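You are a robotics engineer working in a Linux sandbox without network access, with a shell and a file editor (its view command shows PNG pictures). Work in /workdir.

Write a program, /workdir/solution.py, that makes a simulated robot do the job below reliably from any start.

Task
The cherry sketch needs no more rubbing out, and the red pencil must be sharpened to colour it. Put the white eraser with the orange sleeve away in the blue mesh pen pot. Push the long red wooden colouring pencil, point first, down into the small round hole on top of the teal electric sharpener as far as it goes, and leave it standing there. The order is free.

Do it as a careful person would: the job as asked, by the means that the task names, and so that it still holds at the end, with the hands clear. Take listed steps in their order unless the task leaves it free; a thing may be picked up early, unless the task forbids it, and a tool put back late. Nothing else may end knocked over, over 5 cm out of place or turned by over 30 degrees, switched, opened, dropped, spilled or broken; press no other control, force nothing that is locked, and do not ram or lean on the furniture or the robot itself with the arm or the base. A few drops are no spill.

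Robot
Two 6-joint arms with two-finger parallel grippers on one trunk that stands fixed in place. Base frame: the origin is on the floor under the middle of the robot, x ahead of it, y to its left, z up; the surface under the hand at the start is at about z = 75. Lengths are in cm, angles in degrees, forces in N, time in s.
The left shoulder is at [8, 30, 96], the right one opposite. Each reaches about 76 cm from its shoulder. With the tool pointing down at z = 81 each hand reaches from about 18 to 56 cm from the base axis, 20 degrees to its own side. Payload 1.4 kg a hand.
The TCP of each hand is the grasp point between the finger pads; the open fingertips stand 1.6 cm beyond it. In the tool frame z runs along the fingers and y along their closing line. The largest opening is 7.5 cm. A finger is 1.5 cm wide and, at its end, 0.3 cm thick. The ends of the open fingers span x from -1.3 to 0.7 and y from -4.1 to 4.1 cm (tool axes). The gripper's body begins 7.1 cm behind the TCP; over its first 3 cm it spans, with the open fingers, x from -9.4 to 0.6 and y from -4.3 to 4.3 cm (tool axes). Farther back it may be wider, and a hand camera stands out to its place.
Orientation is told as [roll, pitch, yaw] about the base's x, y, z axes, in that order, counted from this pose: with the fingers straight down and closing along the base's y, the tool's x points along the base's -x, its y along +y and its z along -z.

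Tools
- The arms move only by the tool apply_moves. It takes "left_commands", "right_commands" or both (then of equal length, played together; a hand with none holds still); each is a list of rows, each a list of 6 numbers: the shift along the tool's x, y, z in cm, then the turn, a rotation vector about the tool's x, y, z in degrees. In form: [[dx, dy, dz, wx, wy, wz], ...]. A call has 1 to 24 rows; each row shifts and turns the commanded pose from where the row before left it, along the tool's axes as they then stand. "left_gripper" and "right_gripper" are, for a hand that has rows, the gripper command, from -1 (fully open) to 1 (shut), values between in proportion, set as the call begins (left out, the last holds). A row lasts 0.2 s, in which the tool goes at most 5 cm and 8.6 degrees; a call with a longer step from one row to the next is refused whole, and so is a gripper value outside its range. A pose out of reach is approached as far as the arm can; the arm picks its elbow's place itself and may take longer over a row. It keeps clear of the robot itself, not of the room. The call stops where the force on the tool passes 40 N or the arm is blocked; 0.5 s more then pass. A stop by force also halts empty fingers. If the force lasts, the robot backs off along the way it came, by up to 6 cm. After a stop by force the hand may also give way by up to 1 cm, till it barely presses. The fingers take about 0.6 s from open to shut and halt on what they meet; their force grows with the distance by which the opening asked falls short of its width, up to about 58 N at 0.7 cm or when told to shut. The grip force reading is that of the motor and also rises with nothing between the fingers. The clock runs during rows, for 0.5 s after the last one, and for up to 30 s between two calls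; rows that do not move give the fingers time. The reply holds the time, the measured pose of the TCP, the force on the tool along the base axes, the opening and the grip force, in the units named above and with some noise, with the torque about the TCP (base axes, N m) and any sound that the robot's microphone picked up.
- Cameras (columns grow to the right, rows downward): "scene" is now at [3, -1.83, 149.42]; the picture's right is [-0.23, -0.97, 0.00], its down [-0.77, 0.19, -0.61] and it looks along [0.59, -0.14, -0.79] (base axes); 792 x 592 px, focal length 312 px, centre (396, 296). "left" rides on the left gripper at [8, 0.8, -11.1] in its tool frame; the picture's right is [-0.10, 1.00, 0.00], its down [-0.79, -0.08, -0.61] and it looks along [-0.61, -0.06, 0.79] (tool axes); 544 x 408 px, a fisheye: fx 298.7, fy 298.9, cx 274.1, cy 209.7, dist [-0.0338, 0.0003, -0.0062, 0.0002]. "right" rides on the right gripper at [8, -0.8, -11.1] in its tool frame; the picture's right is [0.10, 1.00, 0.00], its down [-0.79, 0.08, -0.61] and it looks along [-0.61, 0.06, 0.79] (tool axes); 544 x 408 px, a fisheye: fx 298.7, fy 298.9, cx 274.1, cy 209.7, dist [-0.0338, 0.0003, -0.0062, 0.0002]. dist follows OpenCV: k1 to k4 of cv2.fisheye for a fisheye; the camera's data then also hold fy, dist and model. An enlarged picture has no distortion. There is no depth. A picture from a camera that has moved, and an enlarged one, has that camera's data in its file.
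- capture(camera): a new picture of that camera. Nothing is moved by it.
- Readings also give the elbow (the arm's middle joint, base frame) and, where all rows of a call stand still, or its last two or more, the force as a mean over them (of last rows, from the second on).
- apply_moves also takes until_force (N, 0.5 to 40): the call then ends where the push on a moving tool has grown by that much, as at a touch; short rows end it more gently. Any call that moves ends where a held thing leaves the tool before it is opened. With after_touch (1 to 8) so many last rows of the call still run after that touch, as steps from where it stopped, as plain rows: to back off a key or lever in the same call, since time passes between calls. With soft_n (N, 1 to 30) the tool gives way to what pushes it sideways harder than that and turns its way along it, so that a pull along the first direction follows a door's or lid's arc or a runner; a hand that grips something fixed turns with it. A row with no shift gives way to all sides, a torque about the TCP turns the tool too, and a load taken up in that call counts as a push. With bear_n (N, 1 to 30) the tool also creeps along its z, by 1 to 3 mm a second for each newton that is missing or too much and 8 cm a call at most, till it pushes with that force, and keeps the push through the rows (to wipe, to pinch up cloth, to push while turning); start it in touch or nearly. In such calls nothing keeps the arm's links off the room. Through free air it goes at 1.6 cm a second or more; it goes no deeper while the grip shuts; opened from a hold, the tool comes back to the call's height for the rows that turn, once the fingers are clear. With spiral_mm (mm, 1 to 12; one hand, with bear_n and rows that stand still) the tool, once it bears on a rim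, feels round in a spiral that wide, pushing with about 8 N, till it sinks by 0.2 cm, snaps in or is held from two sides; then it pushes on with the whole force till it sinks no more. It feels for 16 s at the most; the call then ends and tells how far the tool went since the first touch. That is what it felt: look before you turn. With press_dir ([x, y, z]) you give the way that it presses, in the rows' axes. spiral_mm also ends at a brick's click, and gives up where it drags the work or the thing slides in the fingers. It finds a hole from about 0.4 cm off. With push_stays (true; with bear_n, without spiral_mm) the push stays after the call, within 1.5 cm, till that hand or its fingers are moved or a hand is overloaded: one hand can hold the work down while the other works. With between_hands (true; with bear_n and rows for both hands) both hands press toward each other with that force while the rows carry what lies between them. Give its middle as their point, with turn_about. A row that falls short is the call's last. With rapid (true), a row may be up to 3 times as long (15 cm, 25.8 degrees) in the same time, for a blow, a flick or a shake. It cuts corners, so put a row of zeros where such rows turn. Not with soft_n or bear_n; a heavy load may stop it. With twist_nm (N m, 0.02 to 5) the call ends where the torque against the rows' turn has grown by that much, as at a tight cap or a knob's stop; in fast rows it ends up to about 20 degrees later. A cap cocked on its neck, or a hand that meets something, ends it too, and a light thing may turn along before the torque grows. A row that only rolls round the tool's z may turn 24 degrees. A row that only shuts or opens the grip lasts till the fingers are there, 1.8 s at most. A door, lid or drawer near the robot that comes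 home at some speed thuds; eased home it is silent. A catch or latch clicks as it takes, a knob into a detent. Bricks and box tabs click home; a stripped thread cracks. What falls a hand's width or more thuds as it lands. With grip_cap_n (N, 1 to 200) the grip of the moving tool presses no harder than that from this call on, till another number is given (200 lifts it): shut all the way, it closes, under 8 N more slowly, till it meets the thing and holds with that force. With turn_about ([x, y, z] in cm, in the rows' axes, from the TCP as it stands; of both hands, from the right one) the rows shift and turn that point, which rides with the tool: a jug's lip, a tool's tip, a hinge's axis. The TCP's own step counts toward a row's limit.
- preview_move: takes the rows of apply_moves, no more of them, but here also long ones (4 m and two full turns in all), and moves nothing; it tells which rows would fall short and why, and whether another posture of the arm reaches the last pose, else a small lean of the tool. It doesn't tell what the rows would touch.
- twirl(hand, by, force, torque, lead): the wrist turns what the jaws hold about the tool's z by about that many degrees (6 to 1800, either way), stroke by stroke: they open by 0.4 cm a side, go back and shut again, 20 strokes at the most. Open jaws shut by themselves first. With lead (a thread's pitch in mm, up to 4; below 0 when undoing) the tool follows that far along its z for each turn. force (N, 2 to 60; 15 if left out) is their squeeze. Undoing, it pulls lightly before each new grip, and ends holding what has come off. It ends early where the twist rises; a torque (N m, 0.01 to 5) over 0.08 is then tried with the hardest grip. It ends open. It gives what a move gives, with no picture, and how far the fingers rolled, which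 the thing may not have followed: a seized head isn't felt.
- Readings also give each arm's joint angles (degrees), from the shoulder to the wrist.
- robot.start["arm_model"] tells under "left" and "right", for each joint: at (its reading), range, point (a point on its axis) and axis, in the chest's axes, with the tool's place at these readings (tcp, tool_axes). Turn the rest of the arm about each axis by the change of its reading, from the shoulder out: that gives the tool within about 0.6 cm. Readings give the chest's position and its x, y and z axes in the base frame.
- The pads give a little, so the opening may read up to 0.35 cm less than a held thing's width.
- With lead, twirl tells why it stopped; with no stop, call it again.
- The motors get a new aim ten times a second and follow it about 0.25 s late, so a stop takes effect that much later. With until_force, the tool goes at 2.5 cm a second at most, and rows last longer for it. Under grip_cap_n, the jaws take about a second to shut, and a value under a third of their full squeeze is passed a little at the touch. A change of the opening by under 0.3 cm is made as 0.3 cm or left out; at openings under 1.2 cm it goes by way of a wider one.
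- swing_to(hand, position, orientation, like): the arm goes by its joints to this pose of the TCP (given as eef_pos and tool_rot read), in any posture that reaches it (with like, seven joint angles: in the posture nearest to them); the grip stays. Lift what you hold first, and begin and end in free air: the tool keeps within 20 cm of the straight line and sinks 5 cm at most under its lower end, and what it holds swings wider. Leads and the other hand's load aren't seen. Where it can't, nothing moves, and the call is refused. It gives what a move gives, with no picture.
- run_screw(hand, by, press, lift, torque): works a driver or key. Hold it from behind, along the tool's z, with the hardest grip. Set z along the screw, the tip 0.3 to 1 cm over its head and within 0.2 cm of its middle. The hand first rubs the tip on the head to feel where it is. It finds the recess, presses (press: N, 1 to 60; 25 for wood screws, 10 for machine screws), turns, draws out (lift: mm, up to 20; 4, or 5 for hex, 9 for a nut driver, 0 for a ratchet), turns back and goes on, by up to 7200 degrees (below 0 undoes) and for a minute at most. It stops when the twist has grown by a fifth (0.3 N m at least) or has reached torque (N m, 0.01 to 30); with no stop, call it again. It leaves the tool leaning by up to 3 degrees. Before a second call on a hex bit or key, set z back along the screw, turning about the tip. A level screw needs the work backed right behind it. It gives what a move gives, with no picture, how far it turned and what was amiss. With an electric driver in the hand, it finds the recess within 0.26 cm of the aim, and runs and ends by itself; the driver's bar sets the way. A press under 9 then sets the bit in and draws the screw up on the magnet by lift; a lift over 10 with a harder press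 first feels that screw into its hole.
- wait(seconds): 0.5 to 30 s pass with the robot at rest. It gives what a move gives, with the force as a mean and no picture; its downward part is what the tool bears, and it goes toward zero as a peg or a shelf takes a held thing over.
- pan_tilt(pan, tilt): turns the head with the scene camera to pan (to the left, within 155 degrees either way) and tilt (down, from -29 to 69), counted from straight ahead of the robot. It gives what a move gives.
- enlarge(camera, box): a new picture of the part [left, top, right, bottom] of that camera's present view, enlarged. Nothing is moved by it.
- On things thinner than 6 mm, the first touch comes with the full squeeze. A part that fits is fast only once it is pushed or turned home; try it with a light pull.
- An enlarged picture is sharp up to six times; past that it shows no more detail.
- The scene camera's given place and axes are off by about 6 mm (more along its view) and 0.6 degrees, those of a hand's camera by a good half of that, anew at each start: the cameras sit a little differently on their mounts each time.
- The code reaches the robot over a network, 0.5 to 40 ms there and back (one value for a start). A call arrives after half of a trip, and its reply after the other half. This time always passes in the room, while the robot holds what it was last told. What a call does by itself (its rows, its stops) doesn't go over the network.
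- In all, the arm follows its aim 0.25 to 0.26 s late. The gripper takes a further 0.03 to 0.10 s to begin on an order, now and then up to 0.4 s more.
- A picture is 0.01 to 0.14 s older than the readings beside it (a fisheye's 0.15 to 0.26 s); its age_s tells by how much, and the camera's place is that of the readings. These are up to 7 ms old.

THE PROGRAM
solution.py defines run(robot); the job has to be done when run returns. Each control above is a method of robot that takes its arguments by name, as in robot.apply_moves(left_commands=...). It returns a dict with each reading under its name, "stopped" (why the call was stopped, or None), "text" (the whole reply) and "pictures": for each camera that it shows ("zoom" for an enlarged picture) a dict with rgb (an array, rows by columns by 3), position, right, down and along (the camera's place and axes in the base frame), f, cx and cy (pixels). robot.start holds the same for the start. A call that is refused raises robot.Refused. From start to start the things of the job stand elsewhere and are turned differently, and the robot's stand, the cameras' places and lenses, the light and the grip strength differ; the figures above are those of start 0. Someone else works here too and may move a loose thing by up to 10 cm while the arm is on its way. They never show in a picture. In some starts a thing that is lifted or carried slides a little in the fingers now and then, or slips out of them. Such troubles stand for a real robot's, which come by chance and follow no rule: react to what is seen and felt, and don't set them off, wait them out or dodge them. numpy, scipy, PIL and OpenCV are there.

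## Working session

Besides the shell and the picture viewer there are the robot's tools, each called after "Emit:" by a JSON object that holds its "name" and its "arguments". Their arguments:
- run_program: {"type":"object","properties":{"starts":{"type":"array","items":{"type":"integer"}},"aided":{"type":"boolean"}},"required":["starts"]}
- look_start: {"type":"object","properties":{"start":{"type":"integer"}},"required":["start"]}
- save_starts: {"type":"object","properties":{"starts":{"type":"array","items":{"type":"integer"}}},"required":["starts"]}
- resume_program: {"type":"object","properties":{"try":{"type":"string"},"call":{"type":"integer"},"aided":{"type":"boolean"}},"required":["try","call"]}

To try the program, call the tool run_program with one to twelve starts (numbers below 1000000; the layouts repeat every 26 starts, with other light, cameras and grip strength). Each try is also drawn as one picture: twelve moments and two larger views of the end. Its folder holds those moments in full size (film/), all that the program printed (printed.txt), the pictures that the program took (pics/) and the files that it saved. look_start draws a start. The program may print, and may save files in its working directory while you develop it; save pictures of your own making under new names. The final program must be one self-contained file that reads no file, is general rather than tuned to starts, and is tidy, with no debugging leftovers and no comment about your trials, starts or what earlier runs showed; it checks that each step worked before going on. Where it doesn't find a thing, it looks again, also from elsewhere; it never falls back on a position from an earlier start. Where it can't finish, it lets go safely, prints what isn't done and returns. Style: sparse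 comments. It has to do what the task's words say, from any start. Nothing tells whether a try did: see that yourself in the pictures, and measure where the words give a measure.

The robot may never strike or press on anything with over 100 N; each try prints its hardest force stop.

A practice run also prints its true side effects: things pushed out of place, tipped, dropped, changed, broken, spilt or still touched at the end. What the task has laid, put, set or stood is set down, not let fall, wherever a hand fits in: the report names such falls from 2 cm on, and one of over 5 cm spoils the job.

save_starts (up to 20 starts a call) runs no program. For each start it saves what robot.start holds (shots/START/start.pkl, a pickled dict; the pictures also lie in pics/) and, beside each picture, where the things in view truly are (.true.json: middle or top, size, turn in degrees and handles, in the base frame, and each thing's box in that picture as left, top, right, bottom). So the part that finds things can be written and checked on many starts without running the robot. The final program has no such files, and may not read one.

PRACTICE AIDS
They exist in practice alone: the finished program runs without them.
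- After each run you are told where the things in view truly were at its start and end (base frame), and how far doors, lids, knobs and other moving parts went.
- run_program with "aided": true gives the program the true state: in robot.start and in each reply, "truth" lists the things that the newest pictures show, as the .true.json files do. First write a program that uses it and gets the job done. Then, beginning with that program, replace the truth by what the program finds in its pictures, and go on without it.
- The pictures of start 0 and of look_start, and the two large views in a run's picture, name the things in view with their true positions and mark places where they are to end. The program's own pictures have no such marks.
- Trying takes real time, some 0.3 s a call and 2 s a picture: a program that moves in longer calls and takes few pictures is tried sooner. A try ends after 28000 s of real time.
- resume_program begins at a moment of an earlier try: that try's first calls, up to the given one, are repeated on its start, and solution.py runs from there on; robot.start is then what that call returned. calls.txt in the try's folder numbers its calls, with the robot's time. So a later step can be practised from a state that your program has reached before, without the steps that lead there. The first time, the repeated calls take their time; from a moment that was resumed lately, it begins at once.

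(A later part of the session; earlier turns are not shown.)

```bash
cd /workdir && cat src/e_job.py
```

```text
# ---------------------------------------------------------------- the job

WORK_MIDDLE, WORK_HALF = np.array([56.0, -6.0, DESK]), (25, 42)
ATTEMPTS = 6
CAMERA_ERROR = 3.2
IN_POT = "in the pot"
STANDING_LENGTH = PENCIL_LENGTH - BORE_DEPTH


class Job:
    def __init__(self, robot):
        self.robot = robot
        self.readings = dict(robot.start)
        self.room = Room()
        self.arms = [Arm(robot, self.readings, self.room, name) for name in SIDE]
        self.arms[0].partner, self.arms[1].partner = self.arms[::-1]
        self.mounts = {}
        for arm in self.arms:
            picture, (p, r) = robot.start["pictures"][arm.name], arm.pose
            self.mounts[arm.name] = reposed(picture, r.T @ (picture["position"] - p), r.T)
        self.scene = None
        self.overview = None

    # ------------------------------------------------------------ looking

    def capture(self, camera):
        return self.robot.capture(camera=camera)["pictures"][camera]

    def close_up(self, arm, centre, size):
        """An enlarged picture of a box, by the arm's camera or, without an arm, by the scene camera."""
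        view = self.scene
        if arm:
            mount, (p, r) = self.mounts[arm.name], arm.pose
            view = reposed(mount, p + r @ mount["position"], r)
        uv = project(view, box_corners(centre, X, size))
        limit = np.array(view["rgb"].shape[1::-1])
        low, high = np.clip([uv.min(0), uv.max(0)], 0, limit)
        if (high - low).min() < 8:
            raise Trouble("the place is out of the camera's view")
        box = [int(v) for v in (*low, *high)]
        return self.robot.enlarge(camera=arm.name if arm else "scene", box=box)["pictures"]["zoom"]

    def views(self):
        """Pictures of the desk with the region each covers: one overall, then closer, then from the hands."""
        yield self.overview, WORK_MIDDLE, WORK_HALF
        for y in (-2, 22, -26, 44, -48):
            centre = np.array([54.0, y, DESK])
            yield self.close_up(None, centre + 4 * UP, (50, 40, 10)), centre, (27, 22)
        for arm in self.arms:
            side = SIDE[arm.name]
            for x, y, azimuth, lean in ((44, 12, 150, 15), (52, 0, 110, 35), (52, 34, 190, 20), (54, 22, 250, 15)):
                p, r = np.array([x, y * side, DESK + 18]), leaning(heading(azimuth * side), lean)
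                if risk(arm, p[None], r[None], arm.opening)[0] < 3:
                    arm.travel(p, r)
                    yield self.capture(arm.name), p * FLAT + DESK * UP, (24, 24)
            arm.park()

    def search(self, name, finder):
        for picture, centre, half in self.views():
            found = finder(picture, centre, half)
            log('search', name, centre, found)  #DBG
            if found is not None:
                for arm in self.arms:
                    arm.park()
                return found
        raise Trouble("the %s was not found" % name)

    def closer(self, picture, centre, size):
        """A sharper picture of a box, by the camera that took this picture."""
        for arm in self.arms:
            if norm(picture["position"] - arm.pose[0]) < 20:
                return self.close_up(arm, centre, size)
        return self.close_up(None, centre, size)

    def sharpener_in(self, picture, centre, half):
        mouth = find_mouth(picture, centre, half)
        return None if mouth is None else fit_sharpener(picture, mouth)

    def eraser_in(self, picture, centre, half):
        """The eraser, in the pot or on the desk; or None."""
        pot = self.room.pot
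        if (np.abs(pot - centre)[:2] < np.array(half) - 6).all():
            closer = self.closer(picture, pot - 5 * UP, (11, 11, 11))
            seen = find_pot(closer, pot, (7, 7), 0.8)
            log('orange in pot', seen, seen is not None and orange_in_pot(closer, seen))  #DBG
            if seen is not None and orange_in_pot(closer, seen) > 1.0:
                return IN_POT
        for spot in eraser_spots(Plan(picture, centre + 0.6 * UP, half, 0.1))[:4]:
            eraser, quality = fit_eraser(self.closer(picture, spot, (10, 10, 2)), spot, [ERASER_SIZE, ERASER_ON_EDGE], 0.3)
            log('  eraser?', spot, eraser, quality)  #DBG
            if quality > 0.75:
                return eraser
        return None

    def pencil_in(self, picture, centre, half):
        """The red pencil, lying on the desk with its point in sight; or None."""
        for shaft in find_shafts(Plan(picture, centre + 0.4 * UP, half, 0.1))[:3]:
            if shaft.seen > 5:
                middle, along = shaft.ends.mean(0), unit(shaft.ends[0] - shaft.ends[1])
                closer = self.closer(picture, middle, (*(12 + 14 * np.abs(along[:2])), 1))
                shaft = trace_shaft(closer, middle, along, np.cross(UP, along))
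            log('  pencil?', shaft)  #DBG
            if shaft and shaft.seen > 8 and 0.5 < shaft.width < 0.98 and shaft.wood[0] > max(0.35, shaft.wood[1] + 0.25):
                return pencil_of(shaft)
        return None

    def clear_view(self):
        """Puts down whatever is held and takes both arms aside."""
        for arm in sorted(self.arms, key=lambda a: a.held is not None):
            if arm.held and arm.width > 0.3:
                self.lay_down(arm)
            arm.held = None
            if arm.height < DESK + SHARPENER_HEIGHT + 4:
                arm.shift(6 * UP)
            arm.park()

    def survey(self):
        """Finds the desk's edge and what stands and lies on it."""
        if self.scene is None:
            self.robot.pan_tilt(pan=-5, tilt=54)
            self.scene = self.capture("scene")
            self.room.eye = self.scene["position"]
        self.overview = self.close_up(None, WORK_MIDDLE + 4 * UP, (2 * WORK_HALF[0], 2 * WORK_HALF[1], 8))
        desk = Plan(self.overview, WORK_MIDDLE + 0.6 * UP, WORK_HALF, 0.15)
        low = opened(~(desk.yellow | desk.white | desk.blue | desk.teal), 0.75 / desk.cell)
        self.room.clutter = desk.points[::2, ::2][low[::2, ::2]]
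        self.room.front = desk.points[0, np.argmax(desk.yellow.mean(0) > 0.4), 0]
        log('front', self.room.front)  #DBG
        self.room.sharpener = self.search("sharpener", self.sharpener_in)
        self.room.pot = self.search("pen pot", find_pot)

    def sight_eraser(self, arm, eraser):
        picture = self.capture(arm.name)
        for spot in eraser_spots(Plan(picture, eraser.centre, (6.5, 6.5), 0.08))[:2]:
            seen, quality = fit_eraser(picture, spot, [eraser.size], 0.25)
            log('  sight eraser', seen, quality)  #DBG
            if quality > 0.65:
                return seen._replace(centre=seen.centre * FLAT + UP * (DESK + seen.size[2] / 2))
        raise Trouble("the eraser is no longer where it was")

    def sight_held_eraser(self, arm, picture):
        """How the eraser sits in the fingers, fitted as if hand and eraser were back on the desk."""
        held, (p, r) = arm.held, arm.pose
        centre = UP * (DESK + held.size[2] / 2)
        p0, r0 = pose_for(held, centre, X, -UP)
        picture = reposed(picture, p0 + r0 @ r.T @ (picture["position"] - p), r0 @ r.T)
        for spot in eraser_spots(Plan(picture, centre, (5, 2.5), 0.08))[:1]:
            seen, quality = fit_eraser(picture, spot, [held.size], 0.35)
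            log('  held eraser', in_hand(seen, p0, r0).centre, held.centre, seen.along, quality)  #DBG
            if quality > 0.6 and seen.along[0] > 0.9:
                return held._replace(centre=in_hand(seen, p0, r0).centre * [1, 0, 1])
        return held

    def sight_pencil(self, arm, pencil):
        picture = self.capture(arm.name)
        plan = Plan(picture, pencil.centre, (11, 5), 0.06, pencil.along, np.cross(UP, pencil.along))
        for shaft in find_shafts(plan, np.arange(-25.0, 26)):
            log('  sight pencil', shaft)  #DBG
            if shaft.seen < 4 or not 0.5 < shaft.width < 1.0:
                continue
            order = np.argsort(-shaft.ends @ pencil.along)
            shaft = shaft._replace(ends=shaft.ends[order], wood=shaft.wood[order])
            seen = pencil_of(shaft)
            if shaft.wood[0] > 0.35 or norm(shaft.ends[0] - shaft.ends[1]) > PAINTED_LENGTH - 1:
                return seen
            return seen._replace(centre=seen.centre + seen.along * ((pencil.centre - seen.centre) @ seen.along))
        raise Trouble("the pencil is no longer where it was")

    def sight_offered(self, taker, pencil):
        """The pencil in the other hand as the taker sees it. It can only have moved in the plane of the pads."""
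        p, r = taker.partner.pose
        picture = self.capture(taker.name)
        pads = pencil.centre + pencil.along * ((p - pencil.centre) @ pencil.along)
        plan = Plan(picture, pads - 6.5 * pencil.along, (5.5, 8), 0.06, pencil.along, unit(np.cross(r[:, 1], pencil.along)))
        for shaft in find_shafts(plan, np.arange(-45.0, 46)):
            blunt, front = sorted(shaft.ends, key=lambda end: end @ pencil.along)
            along = unit(front - blunt)
            log('  sight offered', shaft, norm(np.cross(pads - blunt, along)), (pads - blunt) @ along)  #DBG
            if shaft.seen > 4 and 0.5 < shaft.width < 1.05 and norm(np.cross(pads - blunt, along)) < 3.0:
                return pencil._replace(centre=blunt + along * PENCIL_LENGTH / 2, along=along)
        raise Trouble("the pencil does not show in the other hand")

    def sight_upright(self, watcher):
        """Both ends of the red shaft over the mouth, from the scene camera's and the watcher's views together."""
        mouth, pictures, shafts = self.room.sharpener.mouth, [], []
        for arm, tilt_doubt in ((None, 0.5), (watcher, 4.0)):
            picture = self.close_up(arm, mouth + 6 * UP, (7, 7, 18))
            spot = find_mouth(picture, mouth, (7, 7))
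            if spot is None:
                raise Trouble("the sharpener's mouth is not in sight")
            pictures.append(centred_on_funnel(picture, spot, mouth, tilt_doubt))
            shafts.append(upright_shaft(pictures[-1], mouth))
            log('  upright', spot, picture['position'], pictures[-1]['position'], turn_size(camera_axes(picture).T, camera_axes(pictures[-1]).T), shafts[-1])  #DBG
            if shafts[-1] is None:
                raise Trouble("the pencil does not show over the sharpener")
        eye, camera = (picture["position"] for picture in pictures)
        normal = np.cross(*(shafts[0].ends - eye))
        rays = shafts[1].ends - camera
        return camera + rays * (((eye - camera) @ normal) / (rays @ normal))[:, None], shafts[1].wood

    # ------------------------------------------------------------ picking up and putting down

    def pick_up(self, name, thing, plan, sight):
        """Takes a lying thing from the desk and returns the arm that holds it."""
        grasp = plan(self.arms, thing)
        if grasp is None:
            raise Trouble("the %s is out of reach" % name)
        arm = grasp.arm
        arm.grip(grasp.opening)
        height = 6.0
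        while height < 16 and self.room.gaps(*tool_balls(arm.name, grasp.position + UP * height, grasp.axes,
                                                         grasp.opening)).min() < CAMERA_ERROR:
            height += 1.0
        for look in range(5):
            log('grasp', arm.name, grasp.cost, grasp.position, angle(grasp.axes[:, 2], -UP), grasp.opening, height)  #DBG
            arm.travel(grasp.position + UP * height, grasp.axes)
            arm.settle(grasp.position + UP * height, within=0.6)
            seen = sight(arm, thing)
            error = (seen.centre - thing.centre) * FLAT
            if norm(error) > CAMERA_ERROR or abs(seen.along @ thing.along) < 0.9:
                raise Trouble("the %s has been moved" % name)
            self.room.shift(error)
            thing, grasp, last = seen, plan([arm], seen, grasp), grasp
            if grasp is None:
                raise Trouble("the %s is out of reach" % name)
            if grasp.opening != last.opening:
                arm.grip(grasp.opening)
            if height < 3.5 and norm(grasp.position - last.position) < 1.2 and turn_size(grasp.axes, last.axes) < 12:
                break
            height = 3.0
        arm.slide(arm.aim[0] + (grasp.position - arm.pose[0]) * FLAT - UP, grasp.axes)
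        arm.settle(grasp.position * FLAT + UP * arm.height, within=0.25, tries=2)
        if not arm.lower(grasp.position[2]):
            raise Trouble("the fingers came down on something")
        arm.grip(0)
        expected = thing.size[0 if abs(grasp.held.along[1]) > 0.7 else 1]
        if not max(0.3, expected - 0.7) < arm.width < expected + 0.3:
            arm.grip(grasp.opening)
            raise Trouble("the fingers missed the %s" % name)
        arm.held = grasp.held
        arm.shift(4.5 * UP, 1.0)
        return arm

    def lay_down(self, arm):
        goal = plan_rest(arm)
        if goal:
            arm.travel(goal.position + 4 * UP, goal.axes)
        arm.lower(goal.position[2] if goal else DESK + 1.5, 1.5)
        arm.grip(min(arm.width + 2, FULL_OPENING))
        arm.shift(6 * UP, 1.0)

    # ------------------------------------------------------------ the eraser

    def hover_over_pot(self, arm):
        """Centres the held eraser over the pot by the hand's camera. Returns the pose in which to let go."""
        for look in range(5):
            goal = plan_release(arm, arm.held)
            if goal is None:
                raise Trouble("the eraser cannot go into the pot as it is held")
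            if look and norm((goal.position - arm.pose[0]) * FLAT) < 1.0 and turn_size(goal.axes, arm.aim[1]) < 12:
                return goal
            centres, radii = tool_balls(arm.name, goal.position, goal.axes, arm.width, arm.held)
            above = goal.position + UP * (self.room.pot[2] + 2.0 - (centres[:, 2] - radii).min())
            arm.travel(above, goal.axes)
            arm.settle(above, within=0.4)
            picture = self.capture(arm.name)
            arm.held = self.sight_held_eraser(arm, picture)
            pot = find_pot(picture, self.room.pot, (12, 12), 0.8)
            log('pot', self.room.pot, pot, goal.cost, goal.position, angle(goal.axes[:, 2], -UP))  #DBG
            if pot is None:
                raise Trouble("the pen pot is no longer where it was")
            self.room.pot = pot
        raise Trouble("the hand did not come to rest over the pen pot")

    def stow_eraser(self):
        """One go at the eraser. True once it is seen lying in the pot."""
        eraser = self.search("eraser", self.eraser_in)
        if eraser is IN_POT:
            return True
        arm = self.pick_up("eraser", eraser, plan_eraser_grasp, self.sight_eraser)
        goal = self.hover_over_pot(arm)
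        arm.slide(arm.aim[0] + (goal.position - arm.pose[0]) * FLAT - UP, goal.axes)
        lag = arm.lag
        while arm.height > goal.position[2] + 0.3:
            drift = (goal.position - arm.pose[0]) * FLAT
            arm.shift(0.7 * drift - UP * min(1.0, arm.height - goal.position[2]), 0.7)
            if arm.lag > lag + 2.2:
                arm.shift(8 * UP, 1.0)
                raise Trouble("the hand met the pen pot")
        arm.grip(arm.width + 1.0)
        arm.shift(UP * (self.room.pot[2] + 7 - arm.height), 1.0)
        return False

    # ------------------------------------------------------------ the pencil

    def take_offered(self, taker, pencil, side):
        for back in (3.5, 0.0):
            pencil = self.sight_offered(taker, pencil)
            if not 2.0 < (taker.partner.pose[0] - pencil.centre) @ pencil.along < 8.0:
                raise Trouble("the pencil has slid too far in the fingers")
            p, r = pose_for(TAKER_HOLD, pencil.centre, pencil.along, side)
            if joints(taker.name, p, r)[1] < 0 or turn_size(r, taker.aim[1]) > 30:
                raise Trouble("the pencil has turned too far in the fingers")
            taker.slide(taker.aim[0] + p - back * r[:, 2] - taker.pose[0], r, 1.0)
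            taker.settle(p - back * r[:, 2], within=0.25, tries=3)
        taker.grip(0)
        if not 0.3 < taker.width < 1.05:
            raise Trouble("the other hand missed the pencil")

    def hand_over(self, giver):
        """Passes the pencil to the other hand, which takes it near the blunt end and pointing along it."""
        taker = giver.partner
        found = plan_handover(giver)
        if found is None:
            raise Trouble("there is no room to hand the pencil over")
        p, r, side = found
        taker.grip(4.5)
        giver.travel(p, r)
        pencil = placed(giver.held, *giver.pose)
        p, r = pose_for(TAKER_HOLD, pencil.centre, pencil.along, side)
        taker.travel(p - 6.5 * r[:, 2], r)
        try:
            self.take_offered(taker, pencil, side)
        except Trouble:
            taker.grip(4.5)
            taker.shift(-6 * taker.aim[1][:, 2], 1.0)
            raise
        taker.held = TAKER_HOLD
        giver.grip(3.0)
        giver.shift(-5.5 * giver.aim[1][:, 2], 1.0)
        giver.park()
        return taker

    def align(self, arm, watcher):
        """Brings the pencil upright with its point just over the mouth. Returns how far over."""
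        mouth = self.room.sharpener.mouth
        for look in range(8):
            (low, high), wood = self.sight_upright(watcher)
            if wood[0] < 0.2:
                raise Trouble("the pencil's point does not show")
            along = unit(low - high)
            point = low + PENCIL_CONE * along
            miss, tilt, gap = norm((point - mouth) * FLAT), angle(along, -UP), point[2] - mouth[2]
            log('align', point - mouth, along, tilt)  #DBG
            if miss < 0.25 + 0.03 * look and tilt < 3 + 0.4 * look and 0.2 < gap < 1.8:
                return gap
            p, r = arm.pose
            spin = turn_between(along, -UP) if tilt > 2.5 else np.eye(3)
            p = mouth + UP * (1.0 if tilt < 10 and miss < 2.5 else 2.5) + spin @ (p - point)
            if joints(arm.name, p, spin @ r)[1] < 0:
                raise Trouble("the pencil has turned too far in the fingers")
            if gap < 0.3:
                arm.shift(UP * (2.0 - gap))
            arm.slide(arm.aim[0] + p - arm.pose[0], spin @ arm.aim[1], 1.0)
            arm.settle(p, within=0.12)
        raise Trouble("the pencil could not be brought over the mouth")

    def insert(self, arm, goal):
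        watcher, mouth = arm.partner, self.room.sharpener.mouth
        arm.travel(goal.position + 4 * UP, goal.axes)
        deep = goal.position - BORE_DEPTH * UP
        stages = (goal.position + UP, deep, withdrawn(deep, goal.axes))
        watch = plan_watch(watcher, [arm_balls(arm.name, joints(arm.name, p, goal.axes)[0], 5.0) for p in stages])
        if watch is None:
            raise Trouble("there is no place to watch the sharpener from")
        watcher.grip(FULL_OPENING)
        watcher.travel(*watch)
        gap = self.align(arm, watcher)
        bottom = arm.height - gap - BORE_DEPTH
        if not arm.lower(bottom, 1.0, press=2.2):
            arm.shift(7 * UP, 1.0)
            raise Trouble("the pencil did not go into the hole")
        self.room.pencil_stands = True
        for pushes_left in (2, 1, 0):
            p, r = arm.aim
            arm.grip(5.0)
            arm.slide(withdrawn(p, r), step=1.0)
            arm.park()
            (_, top), _ = self.sight_upright(watcher)
            proud = norm(top - mouth) - STANDING_LENGTH
            log('stands', top - mouth, proud)  #DBG
            if proud < 0.6:
                return
            if pushes_left:
                arm.travel(withdrawn(p, r), r)
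                arm.slide(p, step=1.0)
                arm.grip(0)
                arm.lower(arm.height - proud, press=3.5)
        raise Trouble("the pencil does not go all the way in")

    def pencil_stands(self):
        """Whether the scene camera shows the pencil standing in the mouth, about as high as it should."""
        mouth = self.room.sharpener.mouth
        shaft = upright_shaft(self.close_up(None, mouth + 6 * UP, (7, 7, 18)), mouth)
        log('scene stands', shaft and shaft.ends - mouth)  #DBG
        return bool(shaft) and norm(shaft.ends[0] - mouth) < 1.8 and abs(norm(shaft.ends[1] - mouth) - STANDING_LENGTH) < 2.5

    def stand_pencil(self):
        """One go at the pencil. True once it is seen standing in the sharpener."""
        self.room.pencil_stands = self.pencil_stands()
        if self.room.pencil_stands:
            return True
        arm = self.pick_up("pencil", self.search("pencil", self.pencil_in), plan_pencil_grasp, self.sight_pencil)
        direct = plan_insertion(arm, arm.held)
        passed = plan_insertion(arm.partner, TAKER_HOLD) if -arm.held.centre @ arm.held.along > 2.5 else None
        if cost_of(passed, np.inf) + 2 < cost_of(direct, np.inf):
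            self.insert(self.hand_over(arm), passed)
        elif direct:
            self.insert(arm, direct)
        return False

    # ------------------------------------------------------------ the whole

    def attempt(self, step):
        for _ in range(ATTEMPTS):
            try:
                self.clear_view()
                self.survey()
                if step():
                    return True
            except (Trouble, self.robot.Refused) as trouble:
                print("Trying again:", trouble)
                log("TROUBLE", trouble)  #DBG
        return False


def run(robot):
    job = Job(robot)
    eraser_done = job.attempt(job.stow_eraser)
    pencil_done = job.attempt(job.stand_pencil)
    job.clear_view()
    print(eraser_done, pencil_done)
```

```bash
cd /workdir && cat dev.py rep.py lg.sh mont.py t5.py; ls runs; ls runs/008_start41 runs/008_start41/pics | head -80
```

```text
import json,glob,time,os
def log(*a): pass
def trace(*a): pass
for _f in ('a_geom','b_see','c_rig','d_plan'): exec(compile(open(f'/workdir/src/{_f}.py').read(),f'/workdir/src/{_f}.py','exec'))
from mont import mont
np.set_printoptions(precision=2,suppress=True,linewidth=200)
def load(f):
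    f=glob.glob(f+'*.png')[0] if not f.endswith('.png') else f
    pic={a:(np.array(b) if isinstance(b,list) else b) for a,b in json.load(open(f[:-4]+'.json')).items()}
    pic['rgb']=cv2.imread(f)[...,::-1].copy();return pic
def draw(pic,lines=(),dots=(),im=None):
    im=pic['rgb'][...,::-1].copy() if im is None else im
    for l in lines: cv2.polylines(im,[np.round(project(pic,np.array(l))*16).astype(np.int32)],False,(0,255,0),1,cv2.LINE_AA,4)
    for d in dots: cv2.circle(im,tuple(np.round(project(pic,np.array(d))).astype(int).tolist()),2,(255,0,255),-1)
    return im
def boxlines(e):
    c=box_corners(e.centre,e.along,e.size);return [c[[0,1,3,2,0,4,5,7,6,4]],c[[1,5]],c[[3,7]],c[[2,6]]]
def shot_truth(s):
    T={}
    for c in ('left','right','scene'):
        for t in json.load(open(f'shots/{s}/pics/000_{c}.true.json'))['things']: T[t['name']]=t
    return T
def rep(f,*pairs):
    s=open('/workdir/src/'+f+'.py').read()
    for a,b in zip(pairs[::2],pairs[1::2]):
        assert s.count(a)==1,(f,s.count(a),a)
        s=s.replace(a,b)
    open('/workdir/src/'+f+'.py','w').write(s)
def between(f,a,b,new):
    s=open('/workdir/src/'+f+'.py').read();i=s.index(a);j=s.index(b,i) if b else len(s)
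    open('/workdir/src/'+f+'.py','w').write(s[:i]+new+s[j:])
#!/bin/bash
# lg.sh run [from to] : log without moves
grep -n -v '^     mv\|^search\|^front\|^orange\|^scene stands None' /workdir/runs/$1/log.txt | sed 's/  */ /g' | cut -c1-190 | sed -n "${2:-1},${3:-40}p"
import cv2,numpy as np,sys
def mont(files,cols,out,scale=1.0,labels=None):
    ims=[cv2.imread(f) if isinstance(f,str) else f for f in files]
    ims=[cv2.resize(i,None,fx=scale,fy=scale,interpolation=cv2.INTER_AREA if scale<1 else cv2.INTER_CUBIC) for i in ims]
    h=max(i.shape[0] for i in ims);w=max(i.shape[1] for i in ims)
    rows=-(-len(ims)//cols)
    M=np.zeros((rows*h,cols*w,3),np.uint8)
    for k,i in enumerate(ims):
        M[k//cols*h:k//cols*h+i.shape[0],k%cols*w:k%cols*w+i.shape[1]]=i
        if labels: cv2.putText(M,str(labels[k]),(k%cols*w+3,k//cols*h+14),0,0.5,(255,0,255),1)
    cv2.imwrite(out,M)
if __name__=='__main__':
    mont(sys.argv[4:],int(sys.argv[2]),sys.argv[1],float(sys.argv[3]),[f.split('/')[-1][:-4] for f in sys.argv[4:]])
from dev import *
import sys
out=[]
for f in sys.argv[1:]:
    p=load(f);c=Colours(p['rgb']);im=p['rgb'][...,::-1].copy();m=im.copy();m[c.orange]=(255,0,255);m[c.red&~c.orange]=(255,255,0);out+=[im,m]
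mont(out,4,'v/a.png',.85)
003_start6
004_start6
005_start0
005_start2
005_start26
005_start28
006_start6
007_start40
008_start41
008_start42
008_start43
008_start44
008_start45
008_start46
runs/008_start41:
calls.txt
film
film.png
log.txt
pics
printed.txt
solution.py

runs/008_start41/pics:
000_left.json
000_left.png
000_right.json
000_right.png
000_scene.json
000_scene.png
007_scene.json
007_scene.png
008_zoom.json
008_zoom.png
009_zoom.json
009_zoom.png
010_zoom.json
010_zoom.png
011_zoom.json
011_zoom.png
015_right.json
015_right.png
019_zoom.json
019_zoom.png
020_zoom.json
020_zoom.png
021_zoom.json
021_zoom.png
022_zoom.json
022_zoom.png
027_right.json
027_right.png
031_zoom.json
031_zoom.png
032_zoom.json
032_zoom.png
033_zoom.json
033_zoom.png
034_zoom.json
034_zoom.png
038_right.json
038_right.png
042_zoom.json
042_zoom.png
043_zoom.json
043_zoom.png
044_zoom.json
044_zoom.png
045_zoom.json
045_zoom.png
050_right.json
050_right.png
054_zoom.json
054_zoom.png
055_zoom.json
055_zoom.png
056_zoom.json
056_zoom.png
057_zoom.json
057_zoom.png
061_right.json
061_right.png
065_zoom.json
065_zoom.png
066_zoom.json
066_zoom.png
067_zoom.json
067_zoom.png
068_zoom.json
068_zoom.png
073_right.json
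073_right.png
077_zoom.json
077_zoom.png
```

```bash
cd /workdir && for s in 41 42 43; do echo == $s; ./lg.sh 008_start$s 1 45 | cut -c1-200; done
```

```text
== 41
9: eraser? [56.22 7.80 75.60] [56.92 7.86 76.03]@6 edge 0.35
10: eraser? [51.86 0.97 75.60] [51.60 -0.23 75.54]@-128 1.02
13:grasp right 1.47 [51.26 -0.66 76.73] 20.00 5.50 6.00
15: sight eraser [51.84 0.62 75.57]@-125 0.54
16:TROUBLE the eraser is no longer where it was
23: eraser? [56.28 7.80 75.60] [57.00 7.85 76.04]@5 edge 0.35
24: eraser? [51.86 0.97 75.60] [51.60 -0.23 75.54]@-128 1.02
27:grasp right 1.47 [51.27 -0.66 76.73] 20.00 5.50 6.00
29: sight eraser [51.83 0.61 75.58]@-126 0.54
30:TROUBLE the eraser is no longer where it was
37: eraser? [56.30 7.80 75.60] [56.99 7.85 76.08]@6 edge 0.35
38: eraser? [51.86 0.97 75.60] [51.60 -0.23 75.54]@-128 1.02
41:grasp right 1.47 [51.27 -0.66 76.73] 20.00 5.50 6.00
43: sight eraser [51.85 0.56 75.58]@-125 0.54
44:TROUBLE the eraser is no longer where it was
51: eraser? [55.90 7.80 75.60] [56.57 7.85 76.07]@6 edge 0.33
52: eraser? [51.86 0.97 75.60] [51.60 -0.23 75.54]@-128 1.02
55:grasp right 1.47 [51.27 -0.66 76.73] 20.00 5.50 6.00
57: sight eraser [51.63 0.48 75.59]@-125 0.52
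58:TROUBLE the eraser is no longer where it was
65: eraser? [56.12 7.80 75.60] [56.83 7.87 76.04]@5 edge 0.36
66: eraser? [51.86 0.97 75.60] [51.60 -0.23 75.54]@-128 1.02
69:grasp right 1.47 [51.26 -0.66 76.73] 20.00 5.50 6.00
71: sight eraser [51.82 0.64 75.57]@-125 0.54
72:TROUBLE the eraser is no longer where it was
79: eraser? [56.20 7.80 75.60] [57.14 7.85 76.08]@6 edge 0.33
80: eraser? [51.86 0.97 75.60] [51.60 -0.23 75.54]@-128 1.02
83:grasp right 1.47 [51.27 -0.66 76.73] 20.00 5.50 6.00
85: sight eraser [51.83 0.66 75.56]@-126 0.54
86:TROUBLE the eraser is no longer where it was
93: pencil? ([46.45 7.85 75.40 62.15 7.87 75.40] 0.65 15.65 [1.00 -0.50])
96:grasp right 2.77 [48.20 7.85 76.71] 30.00 3.60 6.00
98: sight pencil ([47.05 8.70 75.40 63.99 9.19 75.40] 0.60 13.60 [1.00 0.86])
99:grasp right 4.07 [48.80 8.75 76.71] 30.00 3.60 3.00
101: sight pencil ([47.05 8.86 75.40 59.04 9.25 75.40] 0.65 11.85 [1.00 1.00])
107: lower: off 0.76
113: sight offered ([55.58 -5.14 79.04 55.73 7.80 87.00] 0.75 14.35 [0.00 -0.11]) 0.96 12.22
115: sight offered ([55.58 -5.62 78.96 55.73 7.50 87.03] 0.75 14.70 [1.00 -0.50]) 0.19 11.90
124: upright [58.84 28.03 86.80] [3.03 -0.67 149.22] [4.09 0.57 149.48] 0.35 ([59.28 29.56 93.13 59.22 29.68 100.52] 0.65 7.40 [1.00 0.00])
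125: upright [60.37 31.02 86.80] [46.11 -3.31 102.86] [46.98 -2.48 102.67] 3.00 ([59.68 29.17 92.72 59.66 29.17 99.97] 0.75 7.20 [1.00 0.00])
126:align [0.54 0.63 3.98] [-0.01 -0.03 -1.00] 1.50
128: upright [58.84 28.04 86.80] [3.03 -0.67 149.22] [4.07 0.55 149.47] 0.34 ([59.35 29.43 89.64 59.28 29.57 97.08] 0.65 7.40 [1.00 0.00])
129: upright [60.37 31.01 86.80] [46.11 -3.31 102.85] [46.96 -2.46 102.81] 3.03 ([59.43 29.26 89.67 59.38 29.28 97.07] 0.75 7.35 [1.00 0.00])
130:align [0.09 0.23 1.06] [-0.00 -0.02 -1.00] 1.40
137: lower: off 1.76
== 42
9: eraser? [54.50 8.00 75.60] [55.04 8.01 76.04]@6 edge 0.33
10: eraser? [58.86 0.45 75.60] [58.35 -0.74 75.57]@-135 1.02
13:grasp right 9.88 [57.51 -0.94 77.33] 32.83 5.50 10.00
15: sight eraser [57.71 -1.04 75.52]@-138 0.66
16:grasp right 10.11 [56.86 -1.20 77.33] 32.83 5.50 3.00
18: sight eraser [57.74 -0.82 75.51]@-139 0.67
23: lower: off 0.66
26:TROUBLE the fingers missed the eraser
33: eraser? [54.15 8.00 75.60] [55.06 8.01 76.05]@7 edge 0.35
34: eraser? [58.88 0.69 75.60] [58.31 -0.50 75.59]@-137 1.02
37:grasp right 9.22 [57.50 -0.80 77.33] 32.83 5.50 10.00
39: sight eraser [57.73 -0.83 75.52]@-138 0.63
40:TROUBLE the eraser is no longer where it was
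47: eraser? [54.20 8.00 75.60] [55.13 8.02 76.06]@6 edge 0.35
48: eraser? [58.87 0.69 75.60] [58.37 -0.49 75.53]@-138 1.02
51:grasp right 9.23 [57.55 -0.79 77.33] 32.83 5.50 10.00
53: sight eraser [57.71 -0.84 75.55]@-138 0.59
54:TROUBLE the eraser is no longer where it was
61: eraser? [54.15 8.00 75.60] [55.06 8.01 76.05]@7 edge 0.35
62: eraser? [58.88 0.68 75.60] [58.38 -0.49 75.53]@-138 1.02
65:grasp right 9.24 [57.56 -0.79 77.33] 32.83 5.50 10.00
67: sight eraser [57.81 -0.88 75.53]@-138 0.64
68:TROUBLE the eraser is no longer where it was
75: eraser? [54.10 8.00 75.60] [54.57 8.02 76.05]@6 edge 0.32
76: eraser? [58.87 0.69 75.60] [58.35 -0.51 75.57]@-136 1.02
79:grasp right 9.33 [57.54 -0.81 77.33] 32.83 5.50 10.00
81: sight eraser [57.74 -0.95 75.53]@-138 0.63
82:TROUBLE the eraser is no longer where it was
89: eraser? [54.05 8.00 75.60] [54.59 8.01 76.04]@6 edge 0.32
90: eraser? [58.88 0.69 75.60] [58.31 -0.50 75.59]@-137 1.02
93:grasp right 9.20 [57.50 -0.80 77.33] 32.83 5.50 10.00
95: sight eraser [57.51 -0.99 75.52]@-138 0.62
96:TROUBLE the eraser is no longer where it was
103: pencil? ([46.88 7.93 75.40 62.52 8.08 75.40] 0.65 15.60 [1.00 -0.50])
106:grasp right 2.93 [48.63 7.95 76.71] 30.00 3.60 6.00
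108: sight pencil ([47.14 7.61 75.40 57.44 7.58 75.40] 0.55 9.95 [1.00 0.98])
109:grasp right 3.10 [48.89 7.61 76.71] 30.00 3.60 3.00
111: sight pencil ([47.43 7.61 75.40 57.78 7.54 75.40] 0.55 9.90 [1.00 1.00])
119: lower: off 0.20
125: sight offered ([51.71 -4.77 78.89 52.04 9.13 85.97] 0.75 14.95 [0.72 -0.50]) 0.82 12.69
128: sight offered ([51.69 -4.65 79.08 52.01 9.07 86.06] 0.70 15.05 [0.98 -0.50]) 0.12 12.74
137: upright [52.74 27.25 86.80] [3.03 -0.66 149.23] [3.90 -1.09 149.40] 0.25 ([53.67 26.20 93.00 53.45 26.58 100.54] 0.65 7.50 [0.88 0.00])
138: upright [52.30 26.02 86.80] [46.23 -2.08 99.49] [46.64 -2.08 99.33] 2.06 ([54.29 26.61 92.53 53.70 26.74 100.71] 0.75 8.15 [1.00 0.00])
139:align [1.08 -0.33 4.05] [0.07 -0.03 -1.00] 4.24
143: upright [52.73 27.25 86.80] [3.03 -0.66 149.23] [4.03 -1.12 149.47] 0.37 ([53.16 27.09 89.41 53.24 26.95 97.26] 0.65 7.75 [0.95 0.00])
== 43
9: eraser? [58.10 -0.80 75.60] [58.25 -0.90 76.05]@0 edge 0.41
10: eraser? [64.12 -8.86 75.60] [64.91 -7.86 75.55]@92 1.02
13:grasp right 9.02 [64.49 -8.95 77.22] 46.68 5.50 6.00
16: sight eraser [64.56 -12.91 75.53]@85 0.60
17:TROUBLE the eraser is no longer where it was
24: eraser? [58.06 -0.80 75.60] [58.24 -0.70 76.01]@0 edge 0.41
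25: eraser? [64.12 -8.84 75.60] [64.83 -7.84 75.57]@93 1.02
28:grasp right 9.60 [64.44 -8.94 77.22] 46.68 5.50 6.00
32: sight eraser [64.51 -12.62 75.54]@90 0.66
33:TROUBLE the eraser has been moved
36:TROUBLE the right arm was stopped: stopped in row 20 (right hand): the arm was blocked; the commanded pose is now the measured one
42: eraser? [58.10 -0.80 75.60] [58.25 -0.90 76.05]@0 edge 0.41
43: eraser? [64.12 -8.85 75.60] [64.84 -7.85 75.57]@92 1.02
46:grasp right 9.37 [64.44 -8.94 77.22] 46.68 5.50 6.00
50: sight eraser [64.51 -12.46 75.52]@90 0.67
51:TROUBLE the eraser has been moved
58: eraser? [58.05 -0.80 75.60] [58.22 -0.67 76.07]@0 edge 0.41
59: eraser? [64.12 -8.85 75.60] [64.86 -7.85 75.57]@92 1.02
62:grasp right 8.92 [64.44 -8.93 77.22] 46.68 5.50 6.00
66: sight eraser [64.73 -12.09 75.56]@86 0.68
67:TROUBLE the eraser has been moved
74: eraser? [58.00 -0.80 75.60] [58.54 -0.67 76.03]@0 edge 0.41
75: eraser? [64.11 -8.84 75.60] [64.46 -7.82 76.02]@92 edge 1.03
78:grasp right 7.89 [64.04 -8.90 77.11] 46.68 4.60 6.00
84: sight eraser [64.15 -13.18 76.06]@104 edge 0.63
85:TROUBLE the eraser is no longer where it was
92: pencil? ([46.05 -0.83 75.40 61.60 -0.80 75.40] 0.65 15.50 [1.00 -0.50])
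95:grasp right 2.02 [48.19 -0.83 76.71] 15.00 3.60 6.00
97: sight pencil ([45.90 -3.62 75.40 53.59 -3.45 75.40] 0.60 7.55 [1.00 -0.12])
98:grasp right 2.31 [48.03 -3.57 76.71] 15.00 3.60 3.00
100: sight pencil ([46.04 -3.65 75.40 58.19 -3.67 75.40] 0.55 9.15 [1.00 0.51])
108: lower: off -0.76
114: sight offered ([52.27 -9.11 86.65 61.37 -0.09 97.75] 0.70 15.60 [1.00 -0.50]) 2.23 15.61
116: sight offered ([52.14 -9.24 86.47 61.40 -0.06 97.68] 0.70 15.60 [0.18 -0.50]) 0.03 15.72
126: upright [56.03 19.11 86.80] [3.04 -0.67 149.23] [3.06 -3.48 149.24] 0.02 ([56.24 15.74 89.71 56.24 15.74 98.51] 0.80 8.80 [0.96 0.00])
127: upright [54.56 12.58 86.80] [50.22 -8.15 98.67] [49.45 -8.82 99.44] 6.37 ([55.43 16.44 90.79 55.14 16.51 100.33] 0.85 9.45 [1.00 0.00])
128:align [-0.81 -0.90 2.66] [0.03 0.01 -1.00] 2.09
133: upright [56.03 19.11 86.80] [3.04 -0.67 149.23] [3.03 -3.46 149.22] 0.04 ([56.04 16.27 89.12 56.03 16.31 97.61] 0.75 8.50 [0.85 0.00])
134: upright [54.57 12.58 86.80] [50.21 -8.12 98.66] [49.43 -8.74 99.45] 6.38 ([56.00 16.29 89.37 55.60 16.39 98.46] 0.80 8.95 [1.00 0.00])
135:align [0.03 -0.01 0.89] [0.05 0.01 -1.00] 2.91
144: lower: off -0.26
148: upright [56.04 19.11 86.80] [3.04 -0.67 149.23] [3.15 -3.28 149.33] 0.21 ([56.03 16.30 85.87 56.40 15.29 99.73] 0.75 13.90 [0.00 -0.45])
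149: upright [54.62 12.64 86.80] [50.20 -8.02 98.61] [49.48 -8.52 99.79] 5.68 ([55.99 16.29 86.42 56.09 16.26 100.11] 0.75 13.75 [0.00 -0.50])
150:stands [-0.27 -1.19 13.30] 0.05
155:scene stands [-0.01 0.03 -0.92 0.38 -1.03 12.93]
```

```bash
cd /workdir && ls runs/008_start42/pics | grep right.png | head -3; ls runs/008_start43/pics | grep right.png | head -3;  ls runs/008_start46/pics | grep -E 'right.png|left.png' | head -8; python3 t5.py runs/008_start41/pics/015_right runs/008_start42/pics/015_right runs/008_start43/pics/016_right runs/008_start46/pics/015_
```

```text
000_right.png
015_right.png
018_right.png
000_right.png
017_right.png
031_right.png
000_left.png
000_right.png
015_right.png
018_right.png
030_right.png
042_right.png
044_right.png
057_right.pngTraceback (most recent call last):
  File "/workdir/t5.py", line 5, in <module>
    p=load(f);c=Colours(p['rgb']);im=p['rgb'][...,::-1].copy();m=im.copy();m[c.orange]=(255,0,255);m[c.red&~c.orange]=(255,255,0);out+=[im,m]
  File "/workdir/dev.py", line 8, in load
    f=glob.glob(f+'*.png')[0] if not f.endswith('.png') else f
      ~~~~~~~~~~~~~~~~~~~~^^^
IndexError: list index out of range
```

```bash
cd /workdir && python3 t5.py runs/008_start41/pics/015_right runs/008_start42/pics/015_right runs/008_start43/pics/017_right runs/008_start46/pics/015_right
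```

```text
(no output)
```

View /workdir/v/a.png

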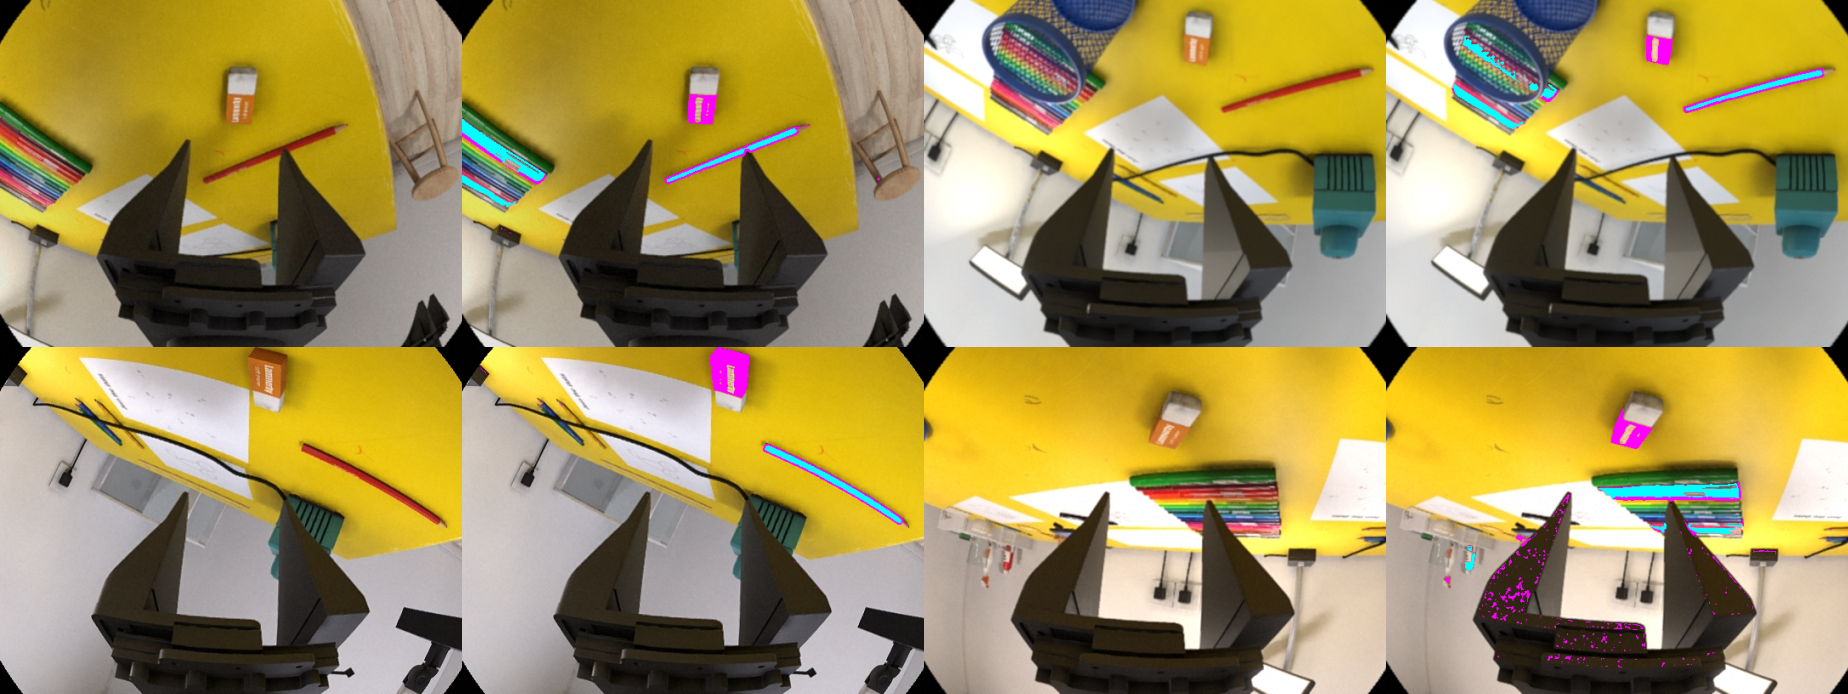

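```bash
cd /workdir && grep -n 'lower' runs/008_start4[1-6]/log.txt | tr '\n' ' '; echo; n=$(grep -n 'lower' runs/008_start46/log.txt | sed -n 2p | cut -d: -f1); sed -n "$((n-14)),$((n+4))p" runs/008_start46/log.txt | sed 's/  */ /g' | cut -c1-170; echo;  n=$(grep -n 'lower' runs/008_start44/log.txt | sed -n 2p | cut -d: -f1); sed -n "$((n-14)),$((n+2))p" runs/008_start44/log.txt | sed 's/  */ /g' | cut -c1-170
```

```text
runs/008_start41/log.txt:107:   lower: off 0.76 runs/008_start41/log.txt:137:   lower: off 1.76 runs/008_start41/log.txt:149:   lower: off -0.45 runs/008_start41/log.txt:172:   lower: off 0.39 runs/008_start41/log.txt:215:   lower: off -0.53 runs/008_start42/log.txt:23:   lower: off 0.66 runs/008_start42/log.txt:119:   lower: off 0.20 runs/008_start42/log.txt:167:   lower: off -0.27 runs/008_start43/log.txt:108:   lower: off -0.76 runs/008_start43/log.txt:144:   lower: off -0.26 runs/008_start44/log.txt:25:   lower: off 0.53 runs/008_start44/log.txt:77:   lower: off 1.33 runs/008_start44/log.txt:100:   lower: off 1.28 runs/008_start44/log.txt:123:   lower: off 1.35 runs/008_start44/log.txt:146:   lower: off 1.38 runs/008_start44/log.txt:169:   lower: off 1.33 runs/008_start44/log.txt:192:   lower: off 1.34 runs/008_start45/log.txt:26:   lower: off -0.22 runs/008_start45/log.txt:68:   lower: off -0.22 runs/008_start45/log.txt:112:   lower: off 0.08 runs/008_start46/log.txt:127:   lower: off 0.96 runs/008_start46/log.txt:151:   lower: off 0.69 runs/008_start46/log.txt:170:   lower: off 0.65 runs/008_start46/log.txt:196:   lower: off 0.44 runs/008_start46/log.txt:216:   lower: off 0.15 runs/008_start46/log.txt:241:   lower: off 0.34 runs/008_start46/log.txt:261:   lower: off 0.24 runs/008_start46/log.txt:285:   lower: off 0.51 runs/008_start46/log.txt:304: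   lower: off 0.43 runs/008_start46/log.txt:330:   lower: off 0.33 runs/008_start46/log.txt:350:   lower: off 0.40 
 pencil? ([46.68 2.63 75.40 62.18 3.00 75.40] 0.65 15.45 [1.00 -0.50])
search pencil [56.00 -6.00 75.00] [53.53 2.79 75.40]@-179
 mv r 157.20 at [36.69 -46.23 93.88] err [0.09 0.04 -0.13] 0.40 F [1.3, -0.3, 0.1] w 3.60 
grasp right 2.24 [48.68 2.68 76.73] 20.00 3.60 6.00
 mv r 161.40 at [48.59 2.65 82.83] err [-0.09 -0.03 0.10] 0.60 F [8.8, 4.9, 0.3] w 3.60 
 sight pencil ([46.57 4.29 75.40 63.67 4.36 75.40] 0.65 14.95 [1.00 0.65])
grasp right 3.50 [47.67 4.29 76.73] 20.00 3.60 3.00
 mv r 163.00 at [47.74 4.31 80.40] err [0.07 0.02 0.67] 0.90 F [-2.8, -4.9, 1.6] w 3.60 
 sight pencil ([46.68 4.27 75.40 64.33 4.28 75.40] 0.65 15.40 [1.00 1.00])
 mv r 164.10 at [47.64 4.21 79.13] err [-0.07 -0.04 0.40] 0.60 F [-5.8, -5.1, -0.2] w 3.60 
 mv r 165.40 at [47.89 4.41 77.94] err [0.18 0.16 0.81] 1.00 F [0.0, -0.2, 1.0] w 3.60 
 mv r 166.60 at [47.87 4.41 77.39] err [0.16 0.16 0.96] 1.00 F [1.2, 0.4, 3.2] w 3.59 
 mv r 167.70 at [47.89 4.40 77.34] err [0.18 0.15 1.61] 1.00 F [2.7, 3.8, 4.8] w 3.58 
 mv r 168.60 at [47.88 4.40 77.42] err [0.17 0.15 0.74] 1.00 F [5.2, 2.7, 2.3] w 3.59 
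 lower: off 0.69
 mv r 170.10 at [47.90 4.44 77.40] err [0.19 0.19 0.72] 1.20 F [2.2, 1.2, 2.7] w 0.66 
 mv r 171.80 at [47.24 3.88 79.91] err [-0.47 -0.37 -1.27] 1.30 F [-0.7, -0.3, -2.1] w 0.66 true [52.7, 2.6, 77.6] -90.0 88 inhand [ 0.54 -1.27 0.76]
 mv l 174.90 at [36.38 46.27 93.95] err [-0.22 0.00 -0.06] 0.40 F [1.5, 0.4, -0.3] w 4.50 
 mv r 180.40 at [56.20 -10.67 84.14] err [0.20 -0.03 0.87] 1.10 F [-0.2, 0.9, 1.7] w 0.59 true [56.2, -5.2, 84.5] 15.0 118 inhand [ 1.12 -0. 0.71]

search pencil [56.00 -6.00 75.00] [48.08 3.08 75.40]@-179
 mv r 72.30 at [36.51 -46.21 93.81] err [-0.09 0.06 -0.20] 0.60 F [2.5, -0.1, 0.0] w 3.59 
grasp right 3.23 [42.86 3.02 76.68] 35.00 3.60 6.00
 mv r 76.80 at [42.94 3.25 83.55] err [0.08 0.23 0.87] 0.80 F [0.6, 0.6, 2.4] w 3.59 
 sight pencil ([42.47 6.13 75.40 56.72 5.79 75.40] 0.65 13.35 [1.00 1.00])
grasp right 3.65 [44.10 6.09 76.68] 35.00 3.60 3.00
 mv r 78.60 at [44.22 6.02 80.18] err [0.12 -0.07 0.50] 1.00 F [-3.6, -4.7, 0.7] w 3.59 
 sight pencil ([41.83 5.60 75.40 48.12 5.37 75.40] 0.65 5.95 [1.00 -0.09])
 mv r 79.80 at [43.40 5.57 78.81] err [0.06 -0.04 0.13] 0.30 F [1.1, 1.2, 1.7] w 3.59 
 mv r 81.10 at [43.56 5.81 77.99] err [0.22 0.20 0.83] 0.90 F [0.5, 0.0, 1.4] w 3.59 
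 mv r 82.20 at [43.54 5.77 77.89] err [0.20 0.16 1.44] 0.90 F [-0.8, -1.1, 4.7] w 3.59 
 mv r 83.40 at [43.55 5.75 77.81] err [0.21 0.14 2.06] 0.90 F [-1.2, -0.9, 6.2] w 3.59 
 mv r 84.50 at [43.55 5.78 77.75] err [0.21 0.17 2.70] 1.00 F [-6.7, -6.7, 10.4] w 3.55 
 mv r 85.60 at [43.57 5.63 78.01] err [0.23 0.02 0.09] 0.80 F [-1.0, -1.6, -0.5] w 3.59 
 lower: off 1.33
TROUBLE the fingers came down on something
 mv r 87.40 at [43.17 5.13 82.96] err [-0.17 -0.48 -0.96] 1.40 F [0.9, -0.1, -2.6] w 3.59 
```

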